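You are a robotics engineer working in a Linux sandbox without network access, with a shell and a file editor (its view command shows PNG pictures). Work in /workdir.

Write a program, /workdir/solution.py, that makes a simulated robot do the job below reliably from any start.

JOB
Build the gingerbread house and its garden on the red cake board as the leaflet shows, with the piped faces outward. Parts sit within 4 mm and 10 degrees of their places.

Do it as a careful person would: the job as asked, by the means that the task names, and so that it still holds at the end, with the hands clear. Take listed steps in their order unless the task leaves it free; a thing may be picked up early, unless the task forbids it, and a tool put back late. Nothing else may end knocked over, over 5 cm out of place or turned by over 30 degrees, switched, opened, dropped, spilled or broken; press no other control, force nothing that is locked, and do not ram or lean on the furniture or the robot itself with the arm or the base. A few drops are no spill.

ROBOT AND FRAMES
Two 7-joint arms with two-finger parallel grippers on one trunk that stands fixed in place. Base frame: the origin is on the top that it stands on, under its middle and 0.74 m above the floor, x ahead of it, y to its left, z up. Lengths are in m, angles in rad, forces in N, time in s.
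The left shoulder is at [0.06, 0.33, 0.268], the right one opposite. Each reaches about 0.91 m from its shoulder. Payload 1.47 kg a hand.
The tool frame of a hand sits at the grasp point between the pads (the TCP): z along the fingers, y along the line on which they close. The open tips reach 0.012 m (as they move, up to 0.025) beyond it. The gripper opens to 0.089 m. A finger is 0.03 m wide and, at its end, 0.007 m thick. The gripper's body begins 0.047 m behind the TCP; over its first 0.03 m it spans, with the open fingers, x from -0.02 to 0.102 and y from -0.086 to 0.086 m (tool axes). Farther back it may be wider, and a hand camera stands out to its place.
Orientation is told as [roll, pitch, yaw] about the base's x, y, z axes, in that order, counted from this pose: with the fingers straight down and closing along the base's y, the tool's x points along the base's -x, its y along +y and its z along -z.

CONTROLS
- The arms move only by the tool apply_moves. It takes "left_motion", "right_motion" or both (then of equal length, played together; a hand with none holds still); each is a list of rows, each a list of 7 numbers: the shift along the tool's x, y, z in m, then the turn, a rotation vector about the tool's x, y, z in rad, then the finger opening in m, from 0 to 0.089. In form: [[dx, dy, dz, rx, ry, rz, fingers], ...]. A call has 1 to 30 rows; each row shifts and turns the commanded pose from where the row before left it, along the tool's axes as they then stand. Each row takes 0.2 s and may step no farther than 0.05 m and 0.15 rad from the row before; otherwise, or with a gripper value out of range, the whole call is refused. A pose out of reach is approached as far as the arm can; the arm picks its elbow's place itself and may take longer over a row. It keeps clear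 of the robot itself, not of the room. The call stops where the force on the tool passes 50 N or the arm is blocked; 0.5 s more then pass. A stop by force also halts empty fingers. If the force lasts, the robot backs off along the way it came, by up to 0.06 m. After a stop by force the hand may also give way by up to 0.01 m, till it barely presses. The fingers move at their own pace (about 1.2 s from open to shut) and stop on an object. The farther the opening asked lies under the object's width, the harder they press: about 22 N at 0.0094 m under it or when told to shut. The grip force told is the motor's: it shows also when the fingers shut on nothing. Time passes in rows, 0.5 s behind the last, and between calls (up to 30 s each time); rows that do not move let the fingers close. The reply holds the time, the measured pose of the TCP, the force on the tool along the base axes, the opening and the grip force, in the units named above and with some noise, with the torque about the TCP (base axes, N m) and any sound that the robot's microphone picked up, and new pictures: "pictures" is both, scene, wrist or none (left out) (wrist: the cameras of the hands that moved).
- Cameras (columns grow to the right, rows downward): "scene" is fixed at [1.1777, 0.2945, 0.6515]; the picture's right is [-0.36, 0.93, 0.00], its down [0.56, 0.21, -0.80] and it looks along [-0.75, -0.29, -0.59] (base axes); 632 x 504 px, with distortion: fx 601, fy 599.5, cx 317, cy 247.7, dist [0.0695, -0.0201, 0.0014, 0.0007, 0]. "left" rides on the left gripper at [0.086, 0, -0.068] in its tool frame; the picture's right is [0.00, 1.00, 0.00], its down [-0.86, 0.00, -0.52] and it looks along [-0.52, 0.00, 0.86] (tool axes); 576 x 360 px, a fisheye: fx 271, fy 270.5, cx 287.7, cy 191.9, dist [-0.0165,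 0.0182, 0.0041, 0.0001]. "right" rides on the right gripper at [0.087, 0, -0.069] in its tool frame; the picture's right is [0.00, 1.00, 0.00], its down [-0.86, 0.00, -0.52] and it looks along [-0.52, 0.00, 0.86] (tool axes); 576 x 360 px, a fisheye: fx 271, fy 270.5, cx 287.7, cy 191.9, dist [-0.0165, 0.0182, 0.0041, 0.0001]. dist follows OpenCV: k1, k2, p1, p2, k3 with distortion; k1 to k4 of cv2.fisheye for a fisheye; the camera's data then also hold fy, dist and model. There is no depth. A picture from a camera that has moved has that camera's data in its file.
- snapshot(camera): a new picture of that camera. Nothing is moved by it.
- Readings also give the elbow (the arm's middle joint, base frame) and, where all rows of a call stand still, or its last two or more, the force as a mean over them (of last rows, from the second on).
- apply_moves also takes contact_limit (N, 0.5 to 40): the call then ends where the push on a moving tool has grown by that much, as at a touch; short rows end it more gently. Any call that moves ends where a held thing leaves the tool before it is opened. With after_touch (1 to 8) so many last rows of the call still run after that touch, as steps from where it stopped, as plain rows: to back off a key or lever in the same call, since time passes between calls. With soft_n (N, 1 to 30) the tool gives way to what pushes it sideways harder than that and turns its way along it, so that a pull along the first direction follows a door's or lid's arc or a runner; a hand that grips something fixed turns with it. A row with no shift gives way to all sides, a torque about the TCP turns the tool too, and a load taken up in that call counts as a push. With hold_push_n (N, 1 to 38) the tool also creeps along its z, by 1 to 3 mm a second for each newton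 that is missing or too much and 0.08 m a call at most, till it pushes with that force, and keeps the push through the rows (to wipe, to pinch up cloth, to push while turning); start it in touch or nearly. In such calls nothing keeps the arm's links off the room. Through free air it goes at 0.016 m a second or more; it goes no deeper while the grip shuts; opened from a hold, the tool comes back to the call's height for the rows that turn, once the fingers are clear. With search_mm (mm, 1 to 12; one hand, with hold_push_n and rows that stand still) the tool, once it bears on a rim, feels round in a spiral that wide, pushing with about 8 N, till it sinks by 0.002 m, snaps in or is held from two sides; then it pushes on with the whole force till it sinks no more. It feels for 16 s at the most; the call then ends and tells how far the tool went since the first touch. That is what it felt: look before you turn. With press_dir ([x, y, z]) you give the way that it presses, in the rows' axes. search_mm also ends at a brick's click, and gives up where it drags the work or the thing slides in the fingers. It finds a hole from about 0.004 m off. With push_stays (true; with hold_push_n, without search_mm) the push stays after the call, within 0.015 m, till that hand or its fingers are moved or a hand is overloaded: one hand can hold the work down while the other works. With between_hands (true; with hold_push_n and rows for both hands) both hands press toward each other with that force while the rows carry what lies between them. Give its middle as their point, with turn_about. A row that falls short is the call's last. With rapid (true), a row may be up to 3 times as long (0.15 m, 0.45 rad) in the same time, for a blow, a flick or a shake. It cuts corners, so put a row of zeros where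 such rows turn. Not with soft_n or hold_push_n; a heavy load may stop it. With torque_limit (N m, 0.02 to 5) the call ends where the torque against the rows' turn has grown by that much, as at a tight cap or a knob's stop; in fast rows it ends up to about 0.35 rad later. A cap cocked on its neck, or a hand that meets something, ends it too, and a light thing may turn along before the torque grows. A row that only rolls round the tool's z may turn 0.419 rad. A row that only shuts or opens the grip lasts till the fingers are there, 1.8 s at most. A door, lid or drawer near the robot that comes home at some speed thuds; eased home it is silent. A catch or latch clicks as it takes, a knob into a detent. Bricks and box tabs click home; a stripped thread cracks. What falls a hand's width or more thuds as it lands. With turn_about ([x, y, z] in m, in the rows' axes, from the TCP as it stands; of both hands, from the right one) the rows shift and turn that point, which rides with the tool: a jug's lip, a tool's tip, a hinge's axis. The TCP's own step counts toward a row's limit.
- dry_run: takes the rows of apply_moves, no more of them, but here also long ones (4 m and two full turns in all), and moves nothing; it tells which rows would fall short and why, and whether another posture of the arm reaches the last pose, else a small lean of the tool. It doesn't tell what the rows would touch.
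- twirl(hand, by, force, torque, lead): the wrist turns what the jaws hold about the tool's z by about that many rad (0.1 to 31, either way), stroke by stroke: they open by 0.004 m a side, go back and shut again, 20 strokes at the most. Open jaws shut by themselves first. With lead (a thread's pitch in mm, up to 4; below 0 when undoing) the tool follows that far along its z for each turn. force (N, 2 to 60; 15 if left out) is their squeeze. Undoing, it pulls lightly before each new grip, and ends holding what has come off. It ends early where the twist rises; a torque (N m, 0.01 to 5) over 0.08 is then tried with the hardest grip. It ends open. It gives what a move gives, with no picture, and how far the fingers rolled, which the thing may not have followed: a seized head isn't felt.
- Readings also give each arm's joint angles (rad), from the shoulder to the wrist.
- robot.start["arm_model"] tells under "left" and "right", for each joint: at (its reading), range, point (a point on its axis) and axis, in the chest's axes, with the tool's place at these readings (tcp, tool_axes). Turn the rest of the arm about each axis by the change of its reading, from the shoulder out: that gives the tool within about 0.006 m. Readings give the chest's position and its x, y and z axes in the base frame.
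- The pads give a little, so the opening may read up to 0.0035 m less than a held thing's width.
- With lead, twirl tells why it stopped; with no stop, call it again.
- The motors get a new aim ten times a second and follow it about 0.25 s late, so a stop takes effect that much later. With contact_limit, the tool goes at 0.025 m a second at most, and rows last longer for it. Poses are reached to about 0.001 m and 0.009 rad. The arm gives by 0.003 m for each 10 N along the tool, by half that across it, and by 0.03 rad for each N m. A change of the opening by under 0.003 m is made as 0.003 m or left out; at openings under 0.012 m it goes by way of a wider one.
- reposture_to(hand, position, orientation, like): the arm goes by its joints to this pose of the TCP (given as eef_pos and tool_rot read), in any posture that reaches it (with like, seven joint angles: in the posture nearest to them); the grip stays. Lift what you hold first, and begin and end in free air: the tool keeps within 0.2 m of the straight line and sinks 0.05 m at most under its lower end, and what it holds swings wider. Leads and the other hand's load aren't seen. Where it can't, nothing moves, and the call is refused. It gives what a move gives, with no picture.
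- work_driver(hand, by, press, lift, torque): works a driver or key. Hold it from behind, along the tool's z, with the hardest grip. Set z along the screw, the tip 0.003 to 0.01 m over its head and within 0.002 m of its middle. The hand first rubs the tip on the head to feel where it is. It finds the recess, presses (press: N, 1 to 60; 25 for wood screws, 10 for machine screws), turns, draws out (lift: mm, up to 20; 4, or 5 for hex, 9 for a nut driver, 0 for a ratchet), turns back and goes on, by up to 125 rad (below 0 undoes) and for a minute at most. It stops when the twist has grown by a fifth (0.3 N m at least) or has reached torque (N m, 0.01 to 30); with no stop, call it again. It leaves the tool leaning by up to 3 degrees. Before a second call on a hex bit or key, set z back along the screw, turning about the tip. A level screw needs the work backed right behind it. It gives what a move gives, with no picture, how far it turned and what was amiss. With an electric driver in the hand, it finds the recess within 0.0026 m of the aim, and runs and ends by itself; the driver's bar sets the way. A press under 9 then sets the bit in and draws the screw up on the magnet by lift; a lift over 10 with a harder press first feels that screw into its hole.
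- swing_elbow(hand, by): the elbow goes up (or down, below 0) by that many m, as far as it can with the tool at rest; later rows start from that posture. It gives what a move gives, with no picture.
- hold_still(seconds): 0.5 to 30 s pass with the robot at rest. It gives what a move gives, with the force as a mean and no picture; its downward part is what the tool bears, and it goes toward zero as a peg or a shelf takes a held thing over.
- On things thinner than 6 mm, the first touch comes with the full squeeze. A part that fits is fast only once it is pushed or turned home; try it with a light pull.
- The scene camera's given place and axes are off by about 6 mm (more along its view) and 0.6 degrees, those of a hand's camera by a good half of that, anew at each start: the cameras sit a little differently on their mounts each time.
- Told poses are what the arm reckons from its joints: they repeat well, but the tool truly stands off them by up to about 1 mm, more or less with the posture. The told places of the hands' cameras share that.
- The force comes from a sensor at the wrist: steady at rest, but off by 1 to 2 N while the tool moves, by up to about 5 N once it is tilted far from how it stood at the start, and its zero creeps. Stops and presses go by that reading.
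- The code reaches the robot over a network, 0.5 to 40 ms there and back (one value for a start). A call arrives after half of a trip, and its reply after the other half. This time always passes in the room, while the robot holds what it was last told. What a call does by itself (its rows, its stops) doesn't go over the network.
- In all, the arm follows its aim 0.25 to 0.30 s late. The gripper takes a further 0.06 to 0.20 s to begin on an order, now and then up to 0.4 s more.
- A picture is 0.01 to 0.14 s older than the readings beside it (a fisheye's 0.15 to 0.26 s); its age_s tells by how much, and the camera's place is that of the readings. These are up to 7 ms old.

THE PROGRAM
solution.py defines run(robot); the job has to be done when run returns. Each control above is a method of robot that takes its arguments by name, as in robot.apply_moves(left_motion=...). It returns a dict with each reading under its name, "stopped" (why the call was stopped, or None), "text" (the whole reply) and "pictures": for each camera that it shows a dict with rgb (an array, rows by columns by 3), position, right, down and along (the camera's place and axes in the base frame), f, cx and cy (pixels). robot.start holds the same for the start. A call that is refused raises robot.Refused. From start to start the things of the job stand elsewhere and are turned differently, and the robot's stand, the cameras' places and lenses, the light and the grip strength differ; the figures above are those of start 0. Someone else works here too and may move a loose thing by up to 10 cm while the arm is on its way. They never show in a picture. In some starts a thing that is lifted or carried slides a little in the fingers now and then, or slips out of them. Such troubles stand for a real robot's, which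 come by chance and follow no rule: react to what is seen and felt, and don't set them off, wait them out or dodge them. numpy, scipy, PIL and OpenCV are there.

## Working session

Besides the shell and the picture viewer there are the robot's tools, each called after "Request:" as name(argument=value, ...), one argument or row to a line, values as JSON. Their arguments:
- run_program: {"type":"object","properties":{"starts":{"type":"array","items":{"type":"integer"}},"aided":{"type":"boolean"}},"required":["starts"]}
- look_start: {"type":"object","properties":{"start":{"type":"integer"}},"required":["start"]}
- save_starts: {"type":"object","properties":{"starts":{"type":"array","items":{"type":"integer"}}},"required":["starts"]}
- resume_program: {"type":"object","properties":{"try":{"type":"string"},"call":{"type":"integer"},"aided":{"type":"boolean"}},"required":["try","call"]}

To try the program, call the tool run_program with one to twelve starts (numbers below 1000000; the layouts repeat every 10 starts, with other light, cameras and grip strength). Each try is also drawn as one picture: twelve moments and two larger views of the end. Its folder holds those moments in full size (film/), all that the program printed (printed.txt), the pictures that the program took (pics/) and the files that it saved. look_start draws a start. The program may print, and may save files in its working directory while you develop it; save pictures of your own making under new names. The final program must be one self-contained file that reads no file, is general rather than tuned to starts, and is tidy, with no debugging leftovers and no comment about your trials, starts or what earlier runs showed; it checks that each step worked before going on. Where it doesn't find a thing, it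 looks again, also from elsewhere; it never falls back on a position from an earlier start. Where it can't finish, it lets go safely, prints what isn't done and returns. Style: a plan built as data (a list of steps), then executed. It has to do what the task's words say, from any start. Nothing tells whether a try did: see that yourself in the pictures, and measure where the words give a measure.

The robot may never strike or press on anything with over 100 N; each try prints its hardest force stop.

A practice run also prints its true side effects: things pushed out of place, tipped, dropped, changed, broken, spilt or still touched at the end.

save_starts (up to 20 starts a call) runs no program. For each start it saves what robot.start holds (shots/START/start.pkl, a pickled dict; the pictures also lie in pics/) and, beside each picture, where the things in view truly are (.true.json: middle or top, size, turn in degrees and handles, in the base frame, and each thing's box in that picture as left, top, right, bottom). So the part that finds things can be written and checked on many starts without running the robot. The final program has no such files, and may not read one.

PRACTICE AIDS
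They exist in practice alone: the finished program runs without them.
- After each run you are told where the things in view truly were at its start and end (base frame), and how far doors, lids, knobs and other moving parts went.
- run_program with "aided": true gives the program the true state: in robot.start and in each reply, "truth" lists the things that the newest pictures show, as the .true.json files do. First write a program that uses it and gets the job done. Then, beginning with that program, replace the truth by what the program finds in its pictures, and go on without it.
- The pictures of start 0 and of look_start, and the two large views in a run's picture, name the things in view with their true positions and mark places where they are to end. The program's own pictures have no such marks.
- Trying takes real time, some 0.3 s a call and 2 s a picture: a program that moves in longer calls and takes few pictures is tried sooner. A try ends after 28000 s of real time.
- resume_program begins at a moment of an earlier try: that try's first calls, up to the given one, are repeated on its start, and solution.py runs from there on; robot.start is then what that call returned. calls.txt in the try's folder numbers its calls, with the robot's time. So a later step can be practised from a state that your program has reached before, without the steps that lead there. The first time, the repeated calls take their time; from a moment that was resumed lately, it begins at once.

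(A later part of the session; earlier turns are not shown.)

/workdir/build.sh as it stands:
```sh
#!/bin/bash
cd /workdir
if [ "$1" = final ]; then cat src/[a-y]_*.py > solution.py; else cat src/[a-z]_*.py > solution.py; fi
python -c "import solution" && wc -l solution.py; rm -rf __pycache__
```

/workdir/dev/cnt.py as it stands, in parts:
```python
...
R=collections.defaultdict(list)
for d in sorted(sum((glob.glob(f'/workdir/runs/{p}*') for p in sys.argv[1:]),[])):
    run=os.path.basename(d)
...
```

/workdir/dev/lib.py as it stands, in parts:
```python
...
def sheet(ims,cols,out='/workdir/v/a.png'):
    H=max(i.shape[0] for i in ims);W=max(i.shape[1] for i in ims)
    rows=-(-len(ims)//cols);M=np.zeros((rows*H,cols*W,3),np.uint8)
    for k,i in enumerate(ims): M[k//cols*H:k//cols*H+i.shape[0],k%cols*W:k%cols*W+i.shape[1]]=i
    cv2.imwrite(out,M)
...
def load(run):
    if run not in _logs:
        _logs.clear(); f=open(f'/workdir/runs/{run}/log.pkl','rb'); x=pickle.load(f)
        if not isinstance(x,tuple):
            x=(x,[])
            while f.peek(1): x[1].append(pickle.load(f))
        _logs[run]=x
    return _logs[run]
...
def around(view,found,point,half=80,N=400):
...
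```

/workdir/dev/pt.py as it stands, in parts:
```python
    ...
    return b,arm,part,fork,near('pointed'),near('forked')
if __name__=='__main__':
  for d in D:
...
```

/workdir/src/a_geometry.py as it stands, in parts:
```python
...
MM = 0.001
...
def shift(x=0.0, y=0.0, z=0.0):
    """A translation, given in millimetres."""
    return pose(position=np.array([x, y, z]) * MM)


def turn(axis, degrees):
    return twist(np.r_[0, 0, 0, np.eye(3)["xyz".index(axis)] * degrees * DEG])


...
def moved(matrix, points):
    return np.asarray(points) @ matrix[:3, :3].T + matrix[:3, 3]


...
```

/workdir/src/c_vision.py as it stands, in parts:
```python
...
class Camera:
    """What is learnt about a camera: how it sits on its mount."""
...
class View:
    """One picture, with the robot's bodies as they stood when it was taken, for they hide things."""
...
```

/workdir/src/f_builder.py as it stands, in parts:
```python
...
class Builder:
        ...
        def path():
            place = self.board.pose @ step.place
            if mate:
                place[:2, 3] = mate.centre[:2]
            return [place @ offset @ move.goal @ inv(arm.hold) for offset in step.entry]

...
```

```bash
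cd /workdir && grep -c -E "leant|AMISS|REFUSED" runs/038*/log.txt | tr '\n' ' '; echo; W=170 ./lr 038_start139 454 476; for r in runs/038*; do grep INSPECT $r/log.txt | tail -1 | grep -o -E "(yel|pur):[^ ]*" | tr '\n' ' '; echo; done
```

```text
runs/038_start130/log.txt:0 runs/038_start133/log.txt:0 runs/038_start134/log.txt:0 runs/038_start135/log.txt:0 runs/038_start136/log.txt:0 runs/038_start138/log.txt:0 runs/038_start139/log.txt:0 runs/038_start140/log.txt:0 runs/038_start141/log.txt:0 runs/038_start142/log.txt:0 runs/038_start167/log.txt:0 runs/038_start177/log.txt:0 
454 r 1 [186. -154.5 44.2] F [-0.5 0.9 0.] w 16.3 0.1 
455 r 1 [186. -154.5 44.2] F [-0.4 0.7 0.] w 16.3 0.0 
456 r 1 [186. -154.5 44.2] F [-0.6 0.8 0.] w 16.3 0.0 
457 r 1 [186. -154.5 44.2] F [-0.5 0.9 0.] w 16.3 0.1 
458 r 1 [186. -154.5 44.2] F [-0.4 0.8 -0.1] w 16.3 0.0 
459 r 1 [186. -154.5 44.2] F [-0.4 0.8 -0.1] w 16.3 0.0 
460 r 1 [186. -154.5 44.2] F [-0.4 0.8 -0.1] w 16.3 0.1 
461 r 1 [186. -154.5 44.2] F [-0.4 0.8 0.] w 16.3 0.0 
461 HITCH in pick the fingers did not close on the part
462 r 1 [186. -154.5 44.2] F [-0.4 0.8 -0.1] w 24.5 0.2 
463 r 1 [186. -154.5 44.2] F [-0.5 0.9 0.] w 24.5 0.1 
464 r 7 [165.9 -153.8 78.7] F [-1.1 0.3 -0.5] w 24.5 0.1 
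465 r 19 [-189.4 -195.4 150.5] F [-0.6 0.3 0.1] w 88.7 0.1 
466 l 1 [249.6 50.7 169.9] F [-0.2 0.2 -0.6] w 88.4 0.1 
467 l 1 [249.6 50.7 169.9] F [-0.3 0.3 -0.6] w 88.4 0.1 
468 l 7 [264.5 52.2 206.8] F [-0.6 0.6 -0.3] w 88.4 0.0 
469 l 3 [249.5 50.1 170.2] F [-0.2 0.2 0.] w 88.4 0.0 
470 repos l 0 [249.6 50.6 169.8] F [-0.3 0.6 -0.6] w 88.4 0.1 
470 STEP back right drop
471 locate 1.0 s 0.9108910891089109 [236.6 -105.9 9.8 0.3 -0.4 2.8]
472 l 11 [237. -106.1 125.] F [-0.1 0.9 0.2] w 88.4 0.1 
473 locate 0.1 s 0.8936170212765957 [236.7 -105.4 9.5 0.8 -0.1 2.4]
473 FOUND purple drop [236.7 -105.4 9.5 0.8 -0.1 2.4]
474 l 11 [249.2 50.2 170.9] F [-0.1 0.1 -0.3] w 88.4 0.0 
475 repos l 0 [249.5 50.2 170.7] F [-0.1 0.1 -0.5] w 88.4 0.1 
476 repos l 0 [249.5 50.2 170.7] F [-0.1 0.1 -0.5] w 88.4 0.0 
yel:0.88/68/0.5/1 pur:0.88/69/0.9/1 pur:0.78/72/0.7/1 yel:0.82/66/0.5/1 
yel:0.75/68/0.6/2 pur:0.81/70/0.9/0 pur:0.81/73/0.7/1 yel:0.79/66/0.7/0 
yel:0.85/78/0.5/2 pur:0.94/80/0.9/1 pur:0.85/80/0.8/1 yel:0.78/76/1.5/1 
yel:0.87/68/0.8/1 pur:0.84/70/0.6/0 pur:0.81/73/0.1/1 yel:0.81/67/0.3/0 
yel:0.78/68/0.7/1 pur:0.81/70/1.0/1 pur:0.85/73/1.1/1 yel:0.85/66/0.9/1 
yel:0.77/69/1.0/2 pur:0.80/71/0.6/1 pur:0.75/73/0.8/1 yel:0.79/67/0.6/1 
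yel:0.81/69/1.1/1 pur:0.92/71/0.9/1 pur:0.82/73/0.2/1 yel:0.82/67/1.0/1 
yel:0.87/68/0.7/2 pur:0.82/71/0.9/0 pur:0.82/76/0.8/1 yel:0.74/68/0.8/0 
yel:0.79/68/0.9/1 pur:0.92/71/1.2/1 pur:0.78/72/0.7/0 yel:0.79/67/1.0/0 
yel:0.87/68/1.1/2 pur:0.83/70/0.9/1 pur:0.79/72/0.7/1 yel:0.82/65/0.9/0 
yel:0.93/68/0.7/1 pur:0.86/69/0.9/1 pur:0.84/73/0.9/1 yel:0.86/65/0.8/1 
yel:0.85/67/0.7/1 pur:0.86/71/0.8/1 pur:0.86/73/0.9/1 yel:0.79/67/0.4/1 
```

```bash
cd /workdir && ./build.sh final && awk 'length>120' solution.py | wc -l; grep -n -E "print\(|open\(|pickle|truth|DEBUG|TODO" solution.py; grep -n "#" solution.py | grep -v -- "-----" | cut -c1-170; python -m pyflakes solution.py 2>&1 | head
```

```text
1461 solution.py
0
1447:                        print(f"{due.name}: {hitch}")
1459:        print(hitch)
1461:    print("Not done: " + ", ".join(undone) if undone else "The house and its garden are built.")
102:        self.edges = np.array(edges)  # point, tangent and the two faces' normals
171:# Board frame: origin on the table under the board's middle, x along it, y toward its back.
172:# Part frame: origin in the middle of the foot, x along a biscuit, its piped face toward -y.
175:MIDDLE = 42.4  # y of the house's middle; its front gable stands at y = 0
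268:LEAFLET_TOP = (300, 290)  # y and z of its upper edge
272:# How the kit is packed on its tray: shape, x, y and the length of its rack.
285:# Hue in degrees and how far a thing's hue may lie from it.
288:EDGE_LOSS = 0.35  # pixels by which the blur eats into an outline
289:COARSEST = 2.2 * MM  # piping is lost where a pixel covers more of a face than this
395:        self.lines[ahead == 0, 1] *= -1  # the normals now point out of the body
428:        if self.body.shape is WAFER:  # its lit side may be burnt out to white
609:ARM_RADIUS = 56  # mm
610:WIDEST = 89  # the fingers' opening in mm
711:        self.bound = np.inf  # the bearing beyond which the shoulder is not to turn
713:        self.error = np.eye(4)  # takes the told pose to the one that the camera sees
715:        self.load, self.hold = None, np.eye(4)  # the part in the fingers and its pose in the tool's frame
716:        self.origin = None  # where the tool stood when it took the part
826:                self.check_load()  # a mere twitch of the grip stops the call too
906:    tool: np.ndarray  # in the part's frame
930:    squeeze: float  # mm by which the fingers are told to close under the part's width
933:    pinch: float = None  # the light grip in N for a brittle part
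962:    grips: list = None  # where the usual ones won't do
963:    onto: "Step" = None  # the step whose part this one slides down on
964:    stopover: "Step" = None  # where the part is set down for a new grip if no hand can bring it in one go
978:# The finger under the second roof panel has to pass over the first one's upper edge.
1002:TRIES = 5  # for each step
1004:# Where each hand waits and watches the board, and from where it measures the board first (board frame).
1006:ASIDE = {"right": shift(-20, -880, 200) @ downward(-120), "left": shift(560, 370, 280) @ downward(50)}  # base frame
1007:SHOULDER_BOUND = -65  # turned farther (board frame), the left shoulder's housing would brush the leaflet
1020:    pick: np.ndarray  # the tool in the part's frame
1021:    goal: np.ndarray  # the part's pose in the place's frame
1039:        self.placed = {}  # step: part
1040:        self.astray = set()  # parts that have to be looked for
1344:            if touched or KINDS[part.shape].pinch:  # a lightly held part may ride up in the fingers unfelt
python3.13: No module named pyflakes
```

Request:
run_program(
  starts=[200,201,202,203,204,205,206,207,208,209,210,211],
)

```text
start 200: the program ran to its end; ended at 927 s after 539 calls; force stops 0; side effects: none; picture: runs/039_start200/film.png
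truly, at the start (base frame, m): red cake board middle [0.458, 0.094, 0.02], turned 45.0 degrees; gingerbread gable middle [0.217, 0.004, 0.058], turned 45.0 degrees; gingerbread gable middle [0.552, 0.334, 0.058], turned 45.0 degrees; gingerbread roof panel middle [0.262, -0.042, 0.043], turned 45.0 degrees; gingerbread roof panel middle [0.597, 0.288, 0.043], turned 45.0 degrees; gingerbread side panel middle [0.329, -0.067, 0.036], turned 45.0 degrees; gingerbread side panel middle [0.621, 0.22, 0.036], turned 45.0 degrees; chocolate door middle [0.187, -0.116, 0.033], turned 45.0 degrees; forked tree biscuit middle [0.258, -0.137, 0.043], turned 45.0 degrees; pointed tree biscuit middle [0.311, -0.177, 0.052], turned 45.0 degrees; gingerbread fence middle [0.378, -0.11, 0.026], turned 45.0 degrees; forked tree biscuit middle [0.693, 0.29, 0.043], turned 45.0 degrees; pointed tree biscuit middle [0.731, 0.237, 0.052], turned 45.0 degrees; gingerbread fence middle [0.663, 0.17, 0.026], turned 45.0 degrees; wafer roll middle [0.573, -0.023, 0.019], turned -45.0 degrees; yellow fruit drop middle [0.431, -0.149, 0.021], turned 45.0 degrees
truly, at the end (base frame, m): red cake board middle [0.458, 0.094, 0.02], turned 45.0 degrees; gingerbread gable middle [0.458, 0.094, 0.07], turned 44.0 degrees; gingerbread gable middle [0.398, 0.155, 0.07], turned -135.0 degrees; gingerbread roof panel middle [0.406, 0.101, 0.099], turned -45.0 degrees; gingerbread roof panel middle [0.451, 0.147, 0.099], turned 135.0 degrees; gingerbread side panel middle [0.396, 0.091, 0.048], turned -45.0 degrees; gingerbread side panel middle [0.461, 0.156, 0.048], turned 135.0 degrees; chocolate door middle [0.464, 0.088, 0.045], turned 45.0 degrees; forked tree biscuit middle [0.356, 0.054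, 0.055], turned 45.0 degrees; pointed tree biscuit middle [0.356, 0.053, 0.064], turned -45.0 degrees; gingerbread fence middle [0.454, -0.029, 0.038], turned 45.0 degrees; forked tree biscuit middle [0.499, 0.195, 0.055], turned 45.0 degrees; pointed tree biscuit middle [0.5, 0.195, 0.064], turned -45.0 degrees; gingerbread fence middle [0.582, 0.097, 0.038], turned 45.0 degrees; wafer roll middle [0.429, 0.124, 0.126], turned 45.0 degrees; yellow fruit drop middle [0.473, 0.041, 0.033], turned 45.0 degrees
The house and its garden are built.

start 201: the program ran to its end; ended at 893 s after 505 calls; force stops 0; side effects: none; picture: runs/039_start201/film.png
truly, at the start (base frame, m): red cake board middle [0.417, 0.03, 0.02], turned 44.0 degrees; gingerbread gable middle [0.175, -0.056, 0.058], turned 44.0 degrees; gingerbread gable middle [0.515, 0.268, 0.058], turned 44.0 degrees; gingerbread roof panel middle [0.219, -0.103, 0.043], turned 44.0 degrees; gingerbread roof panel middle [0.56, 0.221, 0.043], turned 44.0 degrees; gingerbread side panel middle [0.286, -0.13, 0.036], turned 44.0 degrees; gingerbread side panel middle [0.583, 0.153, 0.036], turned 44.0 degrees; chocolate door middle [0.143, -0.176, 0.033], turned 44.0 degrees; forked tree biscuit middle [0.213, -0.199, 0.043], turned 44.0 degrees; pointed tree biscuit middle [0.266, -0.239, 0.052], turned 44.0 degrees; gingerbread fence middle [0.334, -0.173, 0.026], turned 44.0 degrees; forked tree biscuit middle [0.655, 0.222, 0.043], turned 44.0 degrees; pointed tree biscuit middle [0.693, 0.168, 0.052], turned 44.0 degrees; gingerbread fence middle [0.624, 0.103, 0.026], turned 44.0 degrees; wafer roll middle [0.531, -0.09, 0.019], turned -46.0 degrees; yellow fruit drop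 middle [0.386, -0.213, 0.021], turned 44.0 degrees
truly, at the end (base frame, m): red cake board middle [0.417, 0.03, 0.02], turned 44.0 degrees; gingerbread gable middle [0.418, 0.03, 0.07], turned 44.0 degrees; gingerbread gable middle [0.359, 0.091, 0.07], turned -136.0 degrees; gingerbread roof panel middle [0.365, 0.038, 0.099], turned -46.0 degrees; gingerbread roof panel middle [0.411, 0.083, 0.098], turned 134.0 degrees; gingerbread side panel middle [0.355, 0.027, 0.048], turned -46.0 degrees; gingerbread side panel middle [0.421, 0.093, 0.048], turned 134.0 degrees; chocolate door middle [0.422, 0.024, 0.045], turned 44.0 degrees; forked tree biscuit middle [0.315, -0.008, 0.055], turned 44.0 degrees; pointed tree biscuit middle [0.315, -0.008, 0.064], turned -46.0 degrees; gingerbread fence middle [0.411, -0.093, 0.038], turned 43.0 degrees; forked tree biscuit middle [0.46, 0.129, 0.055], turned 44.0 degrees; pointed tree biscuit middle [0.46, 0.129, 0.064], turned -47.0 degrees; gingerbread fence middle [0.541, 0.031, 0.038], turned 44.0 degrees; wafer roll middle [0.388, 0.06, 0.126], turned 44.0 degrees; yellow fruit drop middle [0.431, -0.024, 0.033], turned 44.0 degrees
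The house and its garden are built.

start 202: the program ran to its end; ended at 863 s after 496 calls; force stops 0; side effects: none; picture: runs/039_start202/film.png
truly, at the start (base frame, m): red cake board middle [0.414, 0.028, 0.02], turned 47.0 degrees; gingerbread gable middle [0.177, -0.073, 0.058], turned 47.0 degrees; gingerbread gable middle [0.498, 0.271, 0.058], turned 47.0 degrees; gingerbread roof panel middle [0.225, -0.117, 0.043], turned 47.0 degrees; gingerbread roof panel middle [0.545, 0.227, 0.043], turned 47.0 degrees; gingerbread side panel middle [0.293, -0.139, 0.036], turned 47.0 degrees; gingerbread side panel middle [0.572, 0.161, 0.036], turned 47.0 degrees; chocolate door middle [0.154, -0.194, 0.033], turned 47.0 degrees; forked tree biscuit middle [0.225, -0.213, 0.043], turned 47.0 degrees; pointed tree biscuit middle [0.279, -0.25, 0.052], turned 47.0 degrees; gingerbread fence middle [0.344, -0.18, 0.026], turned 47.0 degrees; forked tree biscuit middle [0.64, 0.234, 0.043], turned 47.0 degrees; pointed tree biscuit middle [0.681, 0.182, 0.052], turned 47.0 degrees; gingerbread fence middle [0.617, 0.113, 0.026], turned 47.0 degrees; wafer roll middle [0.535, -0.085, 0.019], turned -43.0 degrees; yellow fruit drop middle [0.398, -0.217, 0.021], turned 47.0 degrees
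truly, at the end (base frame, m): red cake board middle [0.414, 0.028, 0.02], turned 47.0 degrees; gingerbread gable middle [0.415, 0.028, 0.07], turned 47.0 degrees; gingerbread gable middle [0.352, 0.085, 0.07], turned -133.0 degrees; gingerbread roof panel middle [0.362, 0.032, 0.099], turned -42.0 degrees; gingerbread roof panel middle [0.405, 0.08, 0.099], turned 138.0 degrees; gingerbread side panel middle [0.353, 0.022, 0.048], turned -43.0 degrees; gingerbread side panel middle [0.415, 0.09, 0.048], turned 137.0 degrees; chocolate door middle [0.42, 0.022, 0.045], turned 48.0 degrees; forked tree biscuit middle [0.315, -0.016, 0.055], turned 47.0 degrees; pointed tree biscuit middle [0.316, -0.016, 0.064], turned -43.0 degrees; gingerbread fence middle [0.416, -0.096, 0.038], turned 48.0 degrees; forked tree biscuit middle [0.451, 0.13, 0.055], turned 47.0 degrees; pointed tree biscuit middle [0.451, 0.13, 0.064], turned -43.0 degrees; gingerbread fence middle [0.538, 0.035, 0.038], turned 47.0 degrees; wafer roll middle [0.384, 0.056, 0.126], turned 47.0 degrees; yellow fruit drop middle [0.432, -0.025, 0.033], turned 47.0 degrees
The house and its garden are built.

start 203: the program ran to its end; ended at 899 s after 525 calls; force stops 0; side effects: none; picture: runs/039_start203/film.png
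truly, at the start (base frame, m): red cake board middle [0.42, 0.032, 0.02], turned 44.0 degrees; gingerbread gable middle [0.179, -0.057, 0.058], turned 44.0 degrees; gingerbread gable middle [0.515, 0.271, 0.058], turned 44.0 degrees; gingerbread roof panel middle [0.224, -0.103, 0.043], turned 44.0 degrees; gingerbread roof panel middle [0.561, 0.225, 0.043], turned 44.0 degrees; gingerbread side panel middle [0.291, -0.129, 0.036], turned 44.0 degrees; gingerbread side panel middle [0.584, 0.157, 0.036], turned 44.0 degrees; chocolate door middle [0.149, -0.177, 0.033], turned 44.0 degrees; forked tree biscuit middle [0.219, -0.199, 0.043], turned 44.0 degrees; pointed tree biscuit middle [0.272, -0.238, 0.052], turned 44.0 degrees; gingerbread fence middle [0.34, -0.172, 0.026], turned 44.0 degrees; forked tree biscuit middle [0.656, 0.227, 0.043], turned 44.0 degrees; pointed tree biscuit middle [0.694, 0.173, 0.052], turned 44.0 degrees; gingerbread fence middle [0.626, 0.107, 0.026], turned 44.0 degrees; wafer roll middle [0.535, -0.086, 0.019], turned -46.0 degrees; yellow fruit drop middle [0.392, -0.212, 0.021], turned 44.0 degrees
truly, at the end (base frame, m): red cake board middle [0.42, 0.032, 0.02], turned 44.0 degrees; gingerbread gable middle [0.421, 0.032, 0.07], turned 44.0 degrees; gingerbread gable middle [0.361, 0.093, 0.07], turned -135.0 degrees; gingerbread roof panel middle [0.368, 0.04, 0.099], turned -45.0 degrees; gingerbread roof panel middle [0.414, 0.085, 0.099], turned 135.0 degrees; gingerbread side panel middle [0.357, 0.029, 0.048], turned -45.0 degrees; gingerbread side panel middle [0.424, 0.095, 0.048], turned 134.0 degrees; chocolate door middle [0.426, 0.026, 0.045], turned 45.0 degrees; forked tree biscuit middle [0.319,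 -0.007, 0.055], turned 44.0 degrees; pointed tree biscuit middle [0.319, -0.007, 0.064], turned -46.0 degrees; gingerbread fence middle [0.415, -0.092, 0.038], turned 44.0 degrees; forked tree biscuit middle [0.462, 0.132, 0.055], turned 44.0 degrees; pointed tree biscuit middle [0.462, 0.132, 0.064], turned -46.0 degrees; gingerbread fence middle [0.544, 0.034, 0.038], turned 44.0 degrees; wafer roll middle [0.391, 0.062, 0.126], turned 44.0 degrees; yellow fruit drop middle [0.435, -0.021, 0.033], turned 44.0 degrees
The house and its garden are built.

start 204: the program ran to its end; ended at 921 s after 505 calls; force stops 0; side effects: none; picture: runs/039_start204/film.png
truly, at the start (base frame, m): red cake board middle [0.462, 0.085, 0.02], turned 45.0 degrees; gingerbread gable middle [0.222, -0.007, 0.058], turned 45.0 degrees; gingerbread gable middle [0.553, 0.326, 0.058], turned 45.0 degrees; gingerbread roof panel middle [0.268, -0.053, 0.043], turned 45.0 degrees; gingerbread roof panel middle [0.599, 0.28, 0.043], turned 45.0 degrees; gingerbread side panel middle [0.335, -0.077, 0.036], turned 45.0 degrees; gingerbread side panel middle [0.624, 0.213, 0.036], turned 45.0 degrees; chocolate door middle [0.193, -0.127, 0.033], turned 45.0 degrees; forked tree biscuit middle [0.264, -0.148, 0.043], turned 45.0 degrees; pointed tree biscuit middle [0.317, -0.187, 0.052], turned 45.0 degrees; gingerbread fence middle [0.384, -0.12, 0.026], turned 45.0 degrees; forked tree biscuit middle [0.695, 0.284, 0.043], turned 45.0 degrees; pointed tree biscuit middle [0.734, 0.231, 0.052], turned 45.0 degrees; gingerbread fence middle [0.667, 0.164, 0.026], turned 45.0 degrees; wafer roll middle [0.579, -0.031, 0.019], turned -45.0 degrees; yellow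 fruit drop middle [0.437, -0.159, 0.021], turned 45.0 degrees
truly, at the end (base frame, m): red cake board middle [0.462, 0.085, 0.02], turned 45.0 degrees; gingerbread gable middle [0.462, 0.085, 0.07], turned 46.0 degrees; gingerbread gable middle [0.401, 0.146, 0.07], turned -135.0 degrees; gingerbread roof panel middle [0.409, 0.093, 0.099], turned -45.0 degrees; gingerbread roof panel middle [0.454, 0.138, 0.099], turned 135.0 degrees; gingerbread side panel middle [0.399, 0.082, 0.048], turned -45.0 degrees; gingerbread side panel middle [0.465, 0.149, 0.048], turned 135.0 degrees; chocolate door middle [0.467, 0.08, 0.045], turned 46.0 degrees; forked tree biscuit middle [0.362, 0.044, 0.055], turned 45.0 degrees; pointed tree biscuit middle [0.362, 0.044, 0.064], turned -45.0 degrees; gingerbread fence middle [0.459, -0.038, 0.038], turned 46.0 degrees; forked tree biscuit middle [0.502, 0.186, 0.055], turned 46.0 degrees; pointed tree biscuit middle [0.502, 0.186, 0.064], turned -45.0 degrees; gingerbread fence middle [0.585, 0.089, 0.038], turned 45.0 degrees; wafer roll middle [0.432, 0.115, 0.126], turned 45.0 degrees; yellow fruit drop middle [0.477, 0.032, 0.033], turned 45.0 degrees
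The house and its garden are built.

start 205: the program ran to its end; ended at 878 s after 518 calls; force stops 0; side effects: none; picture: runs/039_start205/film.png
truly, at the start (base frame, m): red cake board middle [0.444, 0.07, 0.02], turned 43.0 degrees; gingerbread gable middle [0.201, -0.014, 0.058], turned 43.0 degrees; gingerbread gable middle [0.544, 0.307, 0.058], turned 43.0 degrees; gingerbread roof panel middle [0.245, -0.061, 0.043], turned 43.0 degrees; gingerbread roof panel middle [0.588, 0.26, 0.043], turned 43.0 degrees; gingerbread side panel middle [0.311, -0.088, 0.036], turned 43.0 degrees; gingerbread side panel middle [0.611, 0.192, 0.036], turned 43.0 degrees; chocolate door middle [0.168, -0.133, 0.033], turned 43.0 degrees; forked tree biscuit middle [0.238, -0.157, 0.043], turned 43.0 degrees; pointed tree biscuit middle [0.29, -0.197, 0.052], turned 43.0 degrees; gingerbread fence middle [0.359, -0.132, 0.026], turned 43.0 degrees; forked tree biscuit middle [0.684, 0.26, 0.043], turned 43.0 degrees; pointed tree biscuit middle [0.721, 0.206, 0.052], turned 43.0 degrees; gingerbread fence middle [0.651, 0.141, 0.026], turned 43.0 degrees; wafer roll middle [0.557, -0.05, 0.019], turned -47.0 degrees; yellow fruit drop middle [0.411, -0.173, 0.021], turned 43.0 degrees
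truly, at the end (base frame, m): red cake board middle [0.444, 0.07, 0.02], turned 43.0 degrees; gingerbread gable middle [0.444, 0.069, 0.07], turned 43.0 degrees; gingerbread gable middle [0.386, 0.131, 0.07], turned -137.0 degrees; gingerbread roof panel middle [0.392, 0.078, 0.098], turned -47.0 degrees; gingerbread roof panel middle [0.438, 0.122, 0.099], turned 133.0 degrees; gingerbread side panel middle [0.381, 0.069, 0.048], turned -47.0 degrees; gingerbread side panel middle [0.45, 0.132, 0.048], turned 133.0 degrees; chocolate door middle [0.45, 0.064, 0.045], turned 43.0 degrees; forked tree biscuit middle [0.342, 0.033, 0.055], turned 43.0 degrees; pointed tree biscuit middle [0.342, 0.032, 0.064], turned -47.0 degrees; gingerbread fence middle [0.437, -0.053, 0.038], turned 43.0 degrees; forked tree biscuit middle [0.488, 0.169, 0.055], turned 43.0 degrees; pointed tree biscuit middle [0.488, 0.169, 0.064], turned -47.0 degrees; gingerbread fence middle [0.568, 0.069, 0.038], turned 43.0 degrees; wafer roll middle [0.416, 0.1, 0.126], turned -137.0 degrees; yellow fruit drop middle [0.458, 0.017, 0.033], turned 43.0 degrees
The house and its garden are built.

start 206: the program ran to its end; ended at 861 s after 488 calls; force stops 0; side effects: none; picture: runs/039_start206/film.png
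truly, at the start (base frame, m): red cake board middle [0.451, 0.049, 0.02], turned 45.0 degrees; gingerbread gable middle [0.211, -0.044, 0.058], turned 45.0 degrees; gingerbread gable middle [0.541, 0.291, 0.058], turned 45.0 degrees; gingerbread roof panel middle [0.258, -0.09, 0.043], turned 45.0 degrees; gingerbread roof panel middle [0.587, 0.245, 0.043], turned 45.0 degrees; gingerbread side panel middle [0.325, -0.114, 0.036], turned 45.0 degrees; gingerbread side panel middle [0.613, 0.178, 0.036], turned 45.0 degrees; chocolate door middle [0.184, -0.165, 0.033], turned 45.0 degrees; forked tree biscuit middle [0.255, -0.185, 0.043], turned 45.0 degrees; pointed tree biscuit middle [0.308, -0.224, 0.052], turned 45.0 degrees; gingerbread fence middle [0.375, -0.156, 0.026], turned 45.0 degrees; forked tree biscuit middle [0.683, 0.249, 0.043], turned 45.0 degrees; pointed tree biscuit middle [0.722, 0.197, 0.052], turned 45.0 degrees; gingerbread fence middle [0.655, 0.129, 0.026], turned 45.0 degrees; wafer roll middle [0.569, -0.066, 0.019], turned -45.0 degrees; yellow fruit drop middle [0.428, -0.195, 0.021], turned 45.0 degrees
truly, at the end (base frame, m): red cake board middle [0.451, 0.049, 0.02], turned 45.0 degrees; gingerbread gable middle [0.451, 0.049, 0.07], turned 45.0 degrees; gingerbread gable middle [0.391, 0.109, 0.07], turned -134.0 degrees; gingerbread roof panel middle [0.397, 0.057, 0.099], turned -45.0 degrees; gingerbread roof panel middle [0.444, 0.102, 0.099], turned 135.0 degrees; gingerbread side panel middle [0.388, 0.046, 0.048], turned -45.0 degrees; gingerbread side panel middle [0.454, 0.112, 0.048], turned 136.0 degrees; chocolate door middle [0.456, 0.044, 0.045], turned 46.0 degrees; forked tree biscuit middle [0.351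, 0.009, 0.055], turned 46.0 degrees; pointed tree biscuit middle [0.351, 0.009, 0.064], turned -44.0 degrees; gingerbread fence middle [0.449, -0.075, 0.038], turned 45.0 degrees; forked tree biscuit middle [0.491, 0.151, 0.055], turned 45.0 degrees; pointed tree biscuit middle [0.49, 0.151, 0.064], turned -45.0 degrees; gingerbread fence middle [0.575, 0.054, 0.038], turned 46.0 degrees; wafer roll middle [0.421, 0.079, 0.126], turned 45.0 degrees; yellow fruit drop middle [0.467, -0.004, 0.033], turned 45.0 degrees
The house and its garden are built.

start 207: the program ran to its end; ended at 989 s after 564 calls; force stops 0; side effects: none; picture: runs/039_start207/film.png
truly, at the start (base frame, m): red cake board middle [0.391, 0.023, 0.02], turned 43.0 degrees; gingerbread gable middle [0.148, -0.06, 0.058], turned 43.0 degrees; gingerbread gable middle [0.491, 0.26, 0.058], turned 43.0 degrees; gingerbread roof panel middle [0.192, -0.108, 0.043], turned 43.0 degrees; gingerbread roof panel middle [0.536, 0.213, 0.043], turned 43.0 degrees; gingerbread side panel middle [0.259, -0.135, 0.036], turned 43.0 degrees; gingerbread side panel middle [0.558, 0.145, 0.036], turned 43.0 degrees; chocolate door middle [0.115, -0.179, 0.033], turned 43.0 degrees; forked tree biscuit middle [0.185, -0.203, 0.043], turned 43.0 degrees; pointed tree biscuit middle [0.237, -0.244, 0.052], turned 43.0 degrees; gingerbread fence middle [0.307, -0.179, 0.026], turned 43.0 degrees; forked tree biscuit middle [0.631, 0.213, 0.043], turned 43.0 degrees; pointed tree biscuit middle [0.668, 0.159, 0.052], turned 43.0 degrees; gingerbread fence middle [0.599, 0.094, 0.026], turned 43.0 degrees; wafer roll middle [0.504, -0.097, 0.019], turned -47.0 degrees; yellow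 fruit drop middle [0.358, -0.22, 0.021], turned 43.0 degrees
truly, at the end (base frame, m): red cake board middle [0.391, 0.023, 0.02], turned 43.0 degrees; gingerbread gable middle [0.391, 0.023, 0.07], turned 42.0 degrees; gingerbread gable middle [0.334, 0.085, 0.07], turned -137.0 degrees; gingerbread roof panel middle [0.339, 0.033, 0.098], turned -47.0 degrees; gingerbread roof panel middle [0.387, 0.075, 0.098], turned 133.0 degrees; gingerbread side panel middle [0.329, 0.023, 0.048], turned -47.0 degrees; gingerbread side panel middle [0.396, 0.086, 0.048], turned 133.0 degrees; chocolate door middle [0.397, 0.017, 0.045], turned 43.0 degrees; forked tree biscuit middle [0.29, -0.014, 0.055], turned 43.0 degrees; pointed tree biscuit middle [0.29, -0.015, 0.064], turned -47.0 degrees; gingerbread fence middle [0.384, -0.1, 0.038], turned 43.0 degrees; forked tree biscuit middle [0.435, 0.123, 0.055], turned 43.0 degrees; pointed tree biscuit middle [0.435, 0.123, 0.064], turned -47.0 degrees; gingerbread fence middle [0.515, 0.022, 0.038], turned 43.0 degrees; wafer roll middle [0.363, 0.054, 0.126], turned -137.0 degrees; yellow fruit drop middle [0.405, -0.03, 0.033], turned 43.0 degrees
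The house and its garden are built.

start 208: the program ran to its end; ended at 1076 s after 608 calls; force stops 0; side effects: none; picture: runs/039_start208/film.png
truly, at the start (base frame, m): red cake board middle [0.437, 0.067, 0.02], turned 46.0 degrees; gingerbread gable middle [0.199, -0.031, 0.058], turned 46.0 degrees; gingerbread gable middle [0.523, 0.309, 0.058], turned 46.0 degrees; gingerbread roof panel middle [0.246, -0.076, 0.043], turned 46.0 degrees; gingerbread roof panel middle [0.57, 0.264, 0.043], turned 46.0 degrees; gingerbread side panel middle [0.314, -0.099, 0.036], turned 46.0 degrees; gingerbread side panel middle [0.597, 0.198, 0.036], turned 46.0 degrees; chocolate door middle [0.174, -0.152, 0.033], turned 46.0 degrees; forked tree biscuit middle [0.245, -0.172, 0.043], turned 46.0 degrees; pointed tree biscuit middle [0.299, -0.209, 0.052], turned 46.0 degrees; gingerbread fence middle [0.365, -0.14, 0.026], turned 46.0 degrees; forked tree biscuit middle [0.666, 0.27, 0.043], turned 46.0 degrees; pointed tree biscuit middle [0.706, 0.218, 0.052], turned 46.0 degrees; gingerbread fence middle [0.64, 0.149, 0.026], turned 46.0 degrees; wafer roll middle [0.557, -0.047, 0.019], turned -44.0 degrees; yellow fruit drop middle [0.419, -0.178, 0.021], turned 46.0 degrees
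truly, at the end (base frame, m): red cake board middle [0.437, 0.067, 0.02], turned 46.0 degrees; gingerbread gable middle [0.437, 0.066, 0.07], turned 46.0 degrees; gingerbread gable middle [0.376, 0.125, 0.07], turned -134.0 degrees; gingerbread roof panel middle [0.385, 0.072, 0.099], turned -44.0 degrees; gingerbread roof panel middle [0.429, 0.119, 0.099], turned 136.0 degrees; gingerbread side panel middle [0.376, 0.062, 0.048], turned -44.0 degrees; gingerbread side panel middle [0.439, 0.128, 0.048], turned 136.0 degrees; chocolate door middle [0.443, 0.061, 0.045], turned 46.0 degrees; forked tree biscuit middle [0.338, 0.024, 0.055], turned 46.0 degrees; pointed tree biscuit middle [0.338, 0.024, 0.064], turned -43.0 degrees; gingerbread fence middle [0.437, -0.057, 0.038], turned 46.0 degrees; forked tree biscuit middle [0.476, 0.168, 0.055], turned 46.0 degrees; pointed tree biscuit middle [0.476, 0.168, 0.064], turned -44.0 degrees; gingerbread fence middle [0.561, 0.073, 0.038], turned 47.0 degrees; wafer roll middle [0.408, 0.095, 0.126], turned -134.0 degrees; yellow fruit drop middle [0.454, 0.014, 0.033], turned 46.0 degrees
front left drop: the part is not where it was
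The house and its garden are built.

start 209: the program ran to its end; ended at 910 s after 522 calls; force stops 0; side effects: none; picture: runs/039_start209/film.png
truly, at the start (base frame, m): red cake board middle [0.426, 0.045, 0.02], turned 45.0 degrees; gingerbread gable middle [0.185, -0.045, 0.058], turned 45.0 degrees; gingerbread gable middle [0.52, 0.285, 0.058], turned 45.0 degrees; gingerbread roof panel middle [0.23, -0.091, 0.043], turned 45.0 degrees; gingerbread roof panel middle [0.565, 0.238, 0.043], turned 45.0 degrees; gingerbread side panel middle [0.297, -0.117, 0.036], turned 45.0 degrees; gingerbread side panel middle [0.589, 0.171, 0.036], turned 45.0 degrees; chocolate door middle [0.156, -0.165, 0.033], turned 45.0 degrees; forked tree biscuit middle [0.226, -0.187, 0.043], turned 45.0 degrees; pointed tree biscuit middle [0.279, -0.226, 0.052], turned 45.0 degrees; gingerbread fence middle [0.346, -0.16, 0.026], turned 45.0 degrees; forked tree biscuit middle [0.661, 0.241, 0.043], turned 45.0 degrees; pointed tree biscuit middle [0.699, 0.188, 0.052], turned 45.0 degrees; gingerbread fence middle [0.631, 0.121, 0.026], turned 45.0 degrees; wafer roll middle [0.542, -0.073, 0.019], turned -45.0 degrees; yellow fruit drop middle [0.399, -0.199, 0.021], turned 45.0 degrees
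truly, at the end (base frame, m): red cake board middle [0.425, 0.044, 0.02], turned 45.0 degrees; gingerbread gable middle [0.425, 0.044, 0.07], turned 45.0 degrees; gingerbread gable middle [0.366, 0.105, 0.07], turned -136.0 degrees; gingerbread roof panel middle [0.373, 0.051, 0.098], turned -46.0 degrees; gingerbread roof panel middle [0.419, 0.097, 0.098], turned 134.0 degrees; gingerbread side panel middle [0.363, 0.042, 0.048], turned -46.0 degrees; gingerbread side panel middle [0.429, 0.107, 0.048], turned 135.0 degrees; chocolate door middle [0.431, 0.038, 0.045], turned 45.0 degrees; forked tree biscuit middle [0.324, 0.005, 0.055], turned 45.0 degrees; pointed tree biscuit middle [0.324, 0.005, 0.064], turned -45.0 degrees; gingerbread fence middle [0.421, -0.079, 0.038], turned 45.0 degrees; forked tree biscuit middle [0.467, 0.145, 0.055], turned 45.0 degrees; pointed tree biscuit middle [0.468, 0.145, 0.064], turned 135.0 degrees; gingerbread fence middle [0.55, 0.047, 0.038], turned 45.0 degrees; wafer roll middle [0.395, 0.074, 0.126], turned 44.0 degrees; yellow fruit drop middle [0.44, -0.009, 0.033], turned 45.0 degrees
The house and its garden are built.

start 210: the program ran to its end; ended at 912 s after 526 calls; force stops 0; side effects: none; picture: runs/039_start210/film.png
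truly, at the start (base frame, m): red cake board middle [0.458, 0.094, 0.02], turned 45.0 degrees; gingerbread gable middle [0.217, 0.004, 0.058], turned 45.0 degrees; gingerbread gable middle [0.552, 0.334, 0.058], turned 45.0 degrees; gingerbread roof panel middle [0.262, -0.042, 0.043], turned 45.0 degrees; gingerbread roof panel middle [0.597, 0.288, 0.043], turned 45.0 degrees; gingerbread side panel middle [0.329, -0.067, 0.036], turned 45.0 degrees; gingerbread side panel middle [0.621, 0.22, 0.036], turned 45.0 degrees; chocolate door middle [0.187, -0.116, 0.033], turned 45.0 degrees; forked tree biscuit middle [0.258, -0.137, 0.043], turned 45.0 degrees; pointed tree biscuit middle [0.311, -0.177, 0.052], turned 45.0 degrees; gingerbread fence middle [0.378, -0.11, 0.026], turned 45.0 degrees; forked tree biscuit middle [0.693, 0.29, 0.043], turned 45.0 degrees; pointed tree biscuit middle [0.731, 0.237, 0.052], turned 45.0 degrees; gingerbread fence middle [0.663, 0.17, 0.026], turned 45.0 degrees; wafer roll middle [0.573, -0.023, 0.019], turned -45.0 degrees; yellow fruit drop middle [0.431, -0.149, 0.021], turned 45.0 degrees
truly, at the end (base frame, m): red cake board middle [0.458, 0.094, 0.02], turned 45.0 degrees; gingerbread gable middle [0.458, 0.094, 0.07], turned 45.0 degrees; gingerbread gable middle [0.398, 0.155, 0.07], turned -136.0 degrees; gingerbread roof panel middle [0.405, 0.102, 0.099], turned -46.0 degrees; gingerbread roof panel middle [0.451, 0.148, 0.099], turned 134.0 degrees; gingerbread side panel middle [0.394, 0.093, 0.048], turned -46.0 degrees; gingerbread side panel middle [0.462, 0.157, 0.048], turned 134.0 degrees; chocolate door middle [0.463, 0.088, 0.045], turned 45.0 degrees; forked tree biscuit middle [0.357, 0.054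, 0.055], turned 44.0 degrees; pointed tree biscuit middle [0.357, 0.054, 0.064], turned -46.0 degrees; gingerbread fence middle [0.454, -0.029, 0.038], turned 45.0 degrees; forked tree biscuit middle [0.499, 0.195, 0.055], turned 44.0 degrees; pointed tree biscuit middle [0.499, 0.195, 0.064], turned -46.0 degrees; gingerbread fence middle [0.582, 0.096, 0.038], turned 45.0 degrees; wafer roll middle [0.428, 0.124, 0.126], turned -136.0 degrees; yellow fruit drop middle [0.473, 0.041, 0.033], turned 45.0 degrees
The house and its garden are built.

start 211: the program ran to its end; ended at 911 s after 524 calls; force stops 0; side effects: none; picture: runs/039_start211/film.png
truly, at the start (base frame, m): red cake board middle [0.417, 0.03, 0.02], turned 44.0 degrees; gingerbread gable middle [0.175, -0.056, 0.058], turned 44.0 degrees; gingerbread gable middle [0.515, 0.268, 0.058], turned 44.0 degrees; gingerbread roof panel middle [0.219, -0.103, 0.043], turned 44.0 degrees; gingerbread roof panel middle [0.56, 0.221, 0.043], turned 44.0 degrees; gingerbread side panel middle [0.286, -0.13, 0.036], turned 44.0 degrees; gingerbread side panel middle [0.583, 0.153, 0.036], turned 44.0 degrees; chocolate door middle [0.143, -0.176, 0.033], turned 44.0 degrees; forked tree biscuit middle [0.213, -0.199, 0.043], turned 44.0 degrees; pointed tree biscuit middle [0.266, -0.239, 0.052], turned 44.0 degrees; gingerbread fence middle [0.334, -0.173, 0.026], turned 44.0 degrees; forked tree biscuit middle [0.655, 0.222, 0.043], turned 44.0 degrees; pointed tree biscuit middle [0.693, 0.168, 0.052], turned 44.0 degrees; gingerbread fence middle [0.624, 0.103, 0.026], turned 44.0 degrees; wafer roll middle [0.531, -0.09, 0.019], turned -46.0 degrees; yellow fruit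 drop middle [0.386, -0.213, 0.021], turned 44.0 degrees
truly, at the end (base frame, m): red cake board middle [0.417, 0.03, 0.02], turned 44.0 degrees; gingerbread gable middle [0.417, 0.031, 0.07], turned 44.0 degrees; gingerbread gable middle [0.358, 0.091, 0.07], turned -136.0 degrees; gingerbread roof panel middle [0.365, 0.037, 0.099], turned -46.0 degrees; gingerbread roof panel middle [0.411, 0.082, 0.098], turned 134.0 degrees; gingerbread side panel middle [0.353, 0.03, 0.048], turned -46.0 degrees; gingerbread side panel middle [0.42, 0.094, 0.048], turned 134.0 degrees; chocolate door middle [0.422, 0.025, 0.045], turned 43.0 degrees; forked tree biscuit middle [0.315, -0.008, 0.055], turned 44.0 degrees; pointed tree biscuit middle [0.315, -0.009, 0.064], turned -47.0 degrees; gingerbread fence middle [0.411, -0.094, 0.038], turned 43.0 degrees; forked tree biscuit middle [0.46, 0.129, 0.055], turned 44.0 degrees; pointed tree biscuit middle [0.461, 0.129, 0.064], turned -47.0 degrees; gingerbread fence middle [0.541, 0.03, 0.038], turned 44.0 degrees; wafer roll middle [0.388, 0.061, 0.126], turned 44.0 degrees; yellow fruit drop middle [0.43, -0.023, 0.035], turned 44.0 degrees
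The house and its garden are built.
```

```bash
cd /workdir && ls runs/039_start211 runs/039_start211/film; ls runs/039_start211/pics | tail -8; ls runs/039_start211/pics | wc -l; tail -3 runs/039_start211/calls.txt | cut -c1-250; grep -c -i "lean" runs/039*/calls.txt | tr '\n' ' '
```

```text
runs/039_start211:
calls.txt
film
film.png
pics
printed.txt
solution.py

runs/039_start211/film:
00_0s.png
01_176s.png
02_355s.png
03_500s.png
04_615s.png
05_703s.png
06_768s.png
07_795s.png
08_825s.png
09_858s.png
10_891s.png
11_911s.png
542_scene.json
542_scene.png
548_left.json
548_left.png
548_right.json
548_right.png
548_scene.json
548_scene.png
568
522 909.5 s apply_moves
523 910.3 s reposture_to
524 911.1 s apply_moves
runs/039_start200/calls.txt:0 runs/039_start201/calls.txt:0 runs/039_start202/calls.txt:0 runs/039_start203/calls.txt:0 runs/039_start204/calls.txt:0 runs/039_start205/calls.txt:0 runs/039_start206/calls.txt:0 runs/039_start207/calls.txt:0 runs/039_start208/calls.txt:0 runs/039_start209/calls.txt:0 runs/039_start210/calls.txt:0 runs/039_start211/calls.txt:0 
```

View /workdir/runs/039_start211/film.png

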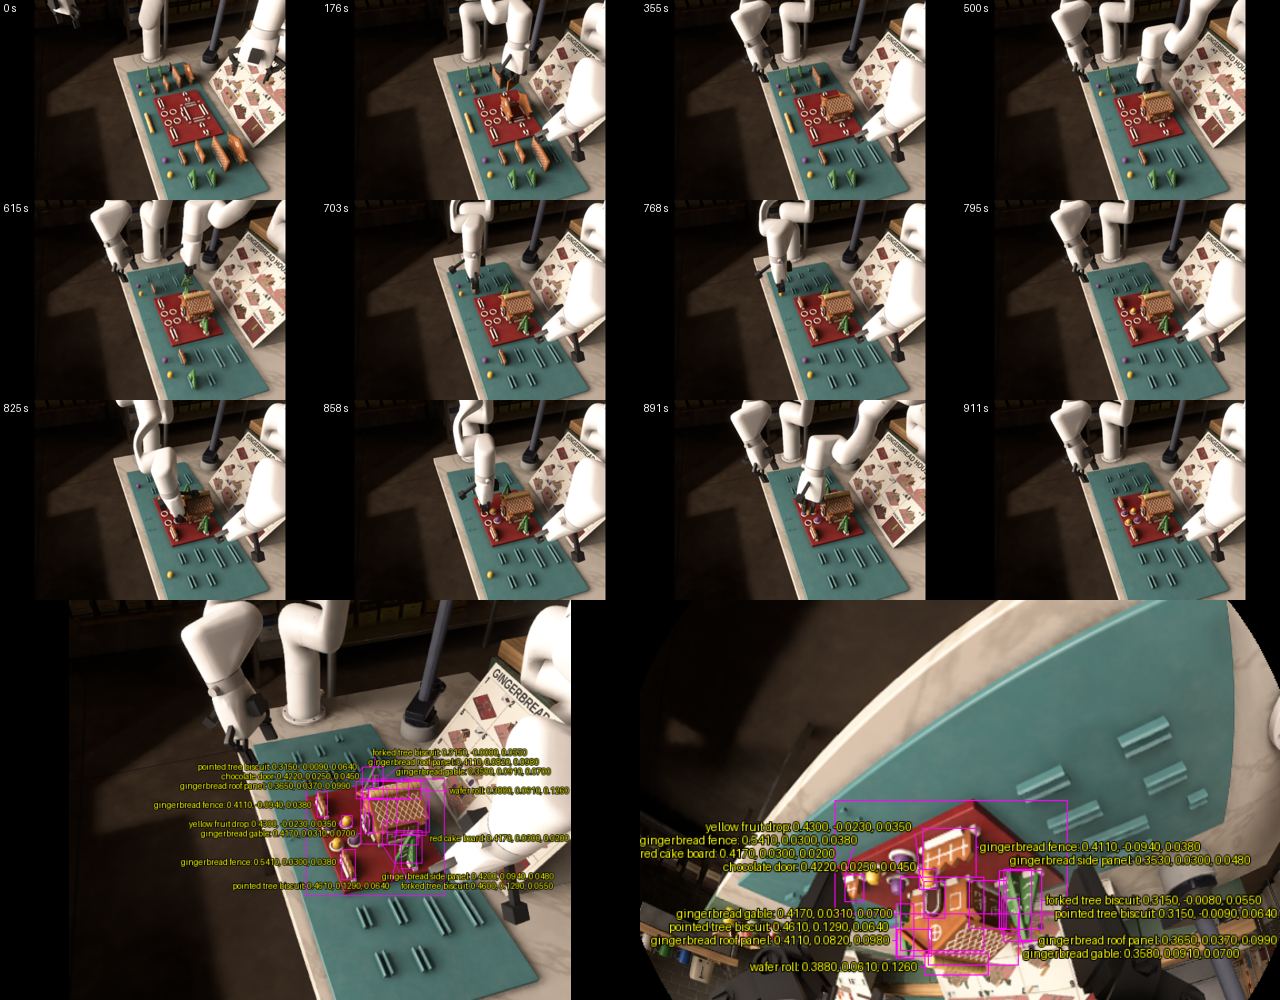

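```bash
cd /workdir/dev && cat ../runs/039_start211/pics/548_right.json | head -c 600; echo; cat > ends.py <<'EOF'
# ends.py prefix ... : the drops in the last pictures of final-build runs
from lib import *
import re
BOARDS={0:(458,94,44.6),1:(417,30,43.7),2:(414,28,47),3:(420,32,44.3),4:(462,85,45.2),5:(444,70,43.1),6:(451,49,45.4),7:(391,23,43),8:(437,67,46.4),9:(426,45,44.6)}
def view_of(f):
    j=json.load(open(f[:-4]+'.json')); j['rgb']=cv2.imread(f)[...,::-1]; return View(j,Camera(),[])
if __name__=='__main__':
    ims=[]; N=int(os.environ.get('N',250)); cams=os.environ.get('C','right,scene').split(',')
    for d in sorted(sum((glob.glob(f'/workdir/runs/{p}*') for p in sys.argv[1:]),[])):
        k=int(d.split('start')[1]); x,y,h=BOARDS[k%10]; B=shift(x,y)@turn('z',h)
        for cam in cams:
            v=view_of(sorted(glob.glob(f'{d}/pics/*_{cam}.png'),key=lambda f:int(os.path.basename(f).split('_')[0]))[-1])
            im=around(v,[],moved(B,np.array([0,-66,32])*MM),62,N); cv2.putText(im,str(k),(3,16),0,.55,(0,255,255),2); ims.append(im)
    sheet(ims,int(os.environ.get('K',6)))
EOF
python ends.py 039
```

```text
{"position": [0.4238, -0.3494, 0.1815], "right": [-0.9954, -0.0957, 0.0019], "down": [-0.0558, 0.5961, 0.801], "along": [-0.0777, 0.7972, -0.5987], "f": 271.0, "cx": 287.7, "cy": 191.9, "fy": 270.5, "dist": [-0.0165, 0.0182, 0.0041, 0.0001], "model": "fisheye", "age_s": 0.21}
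```

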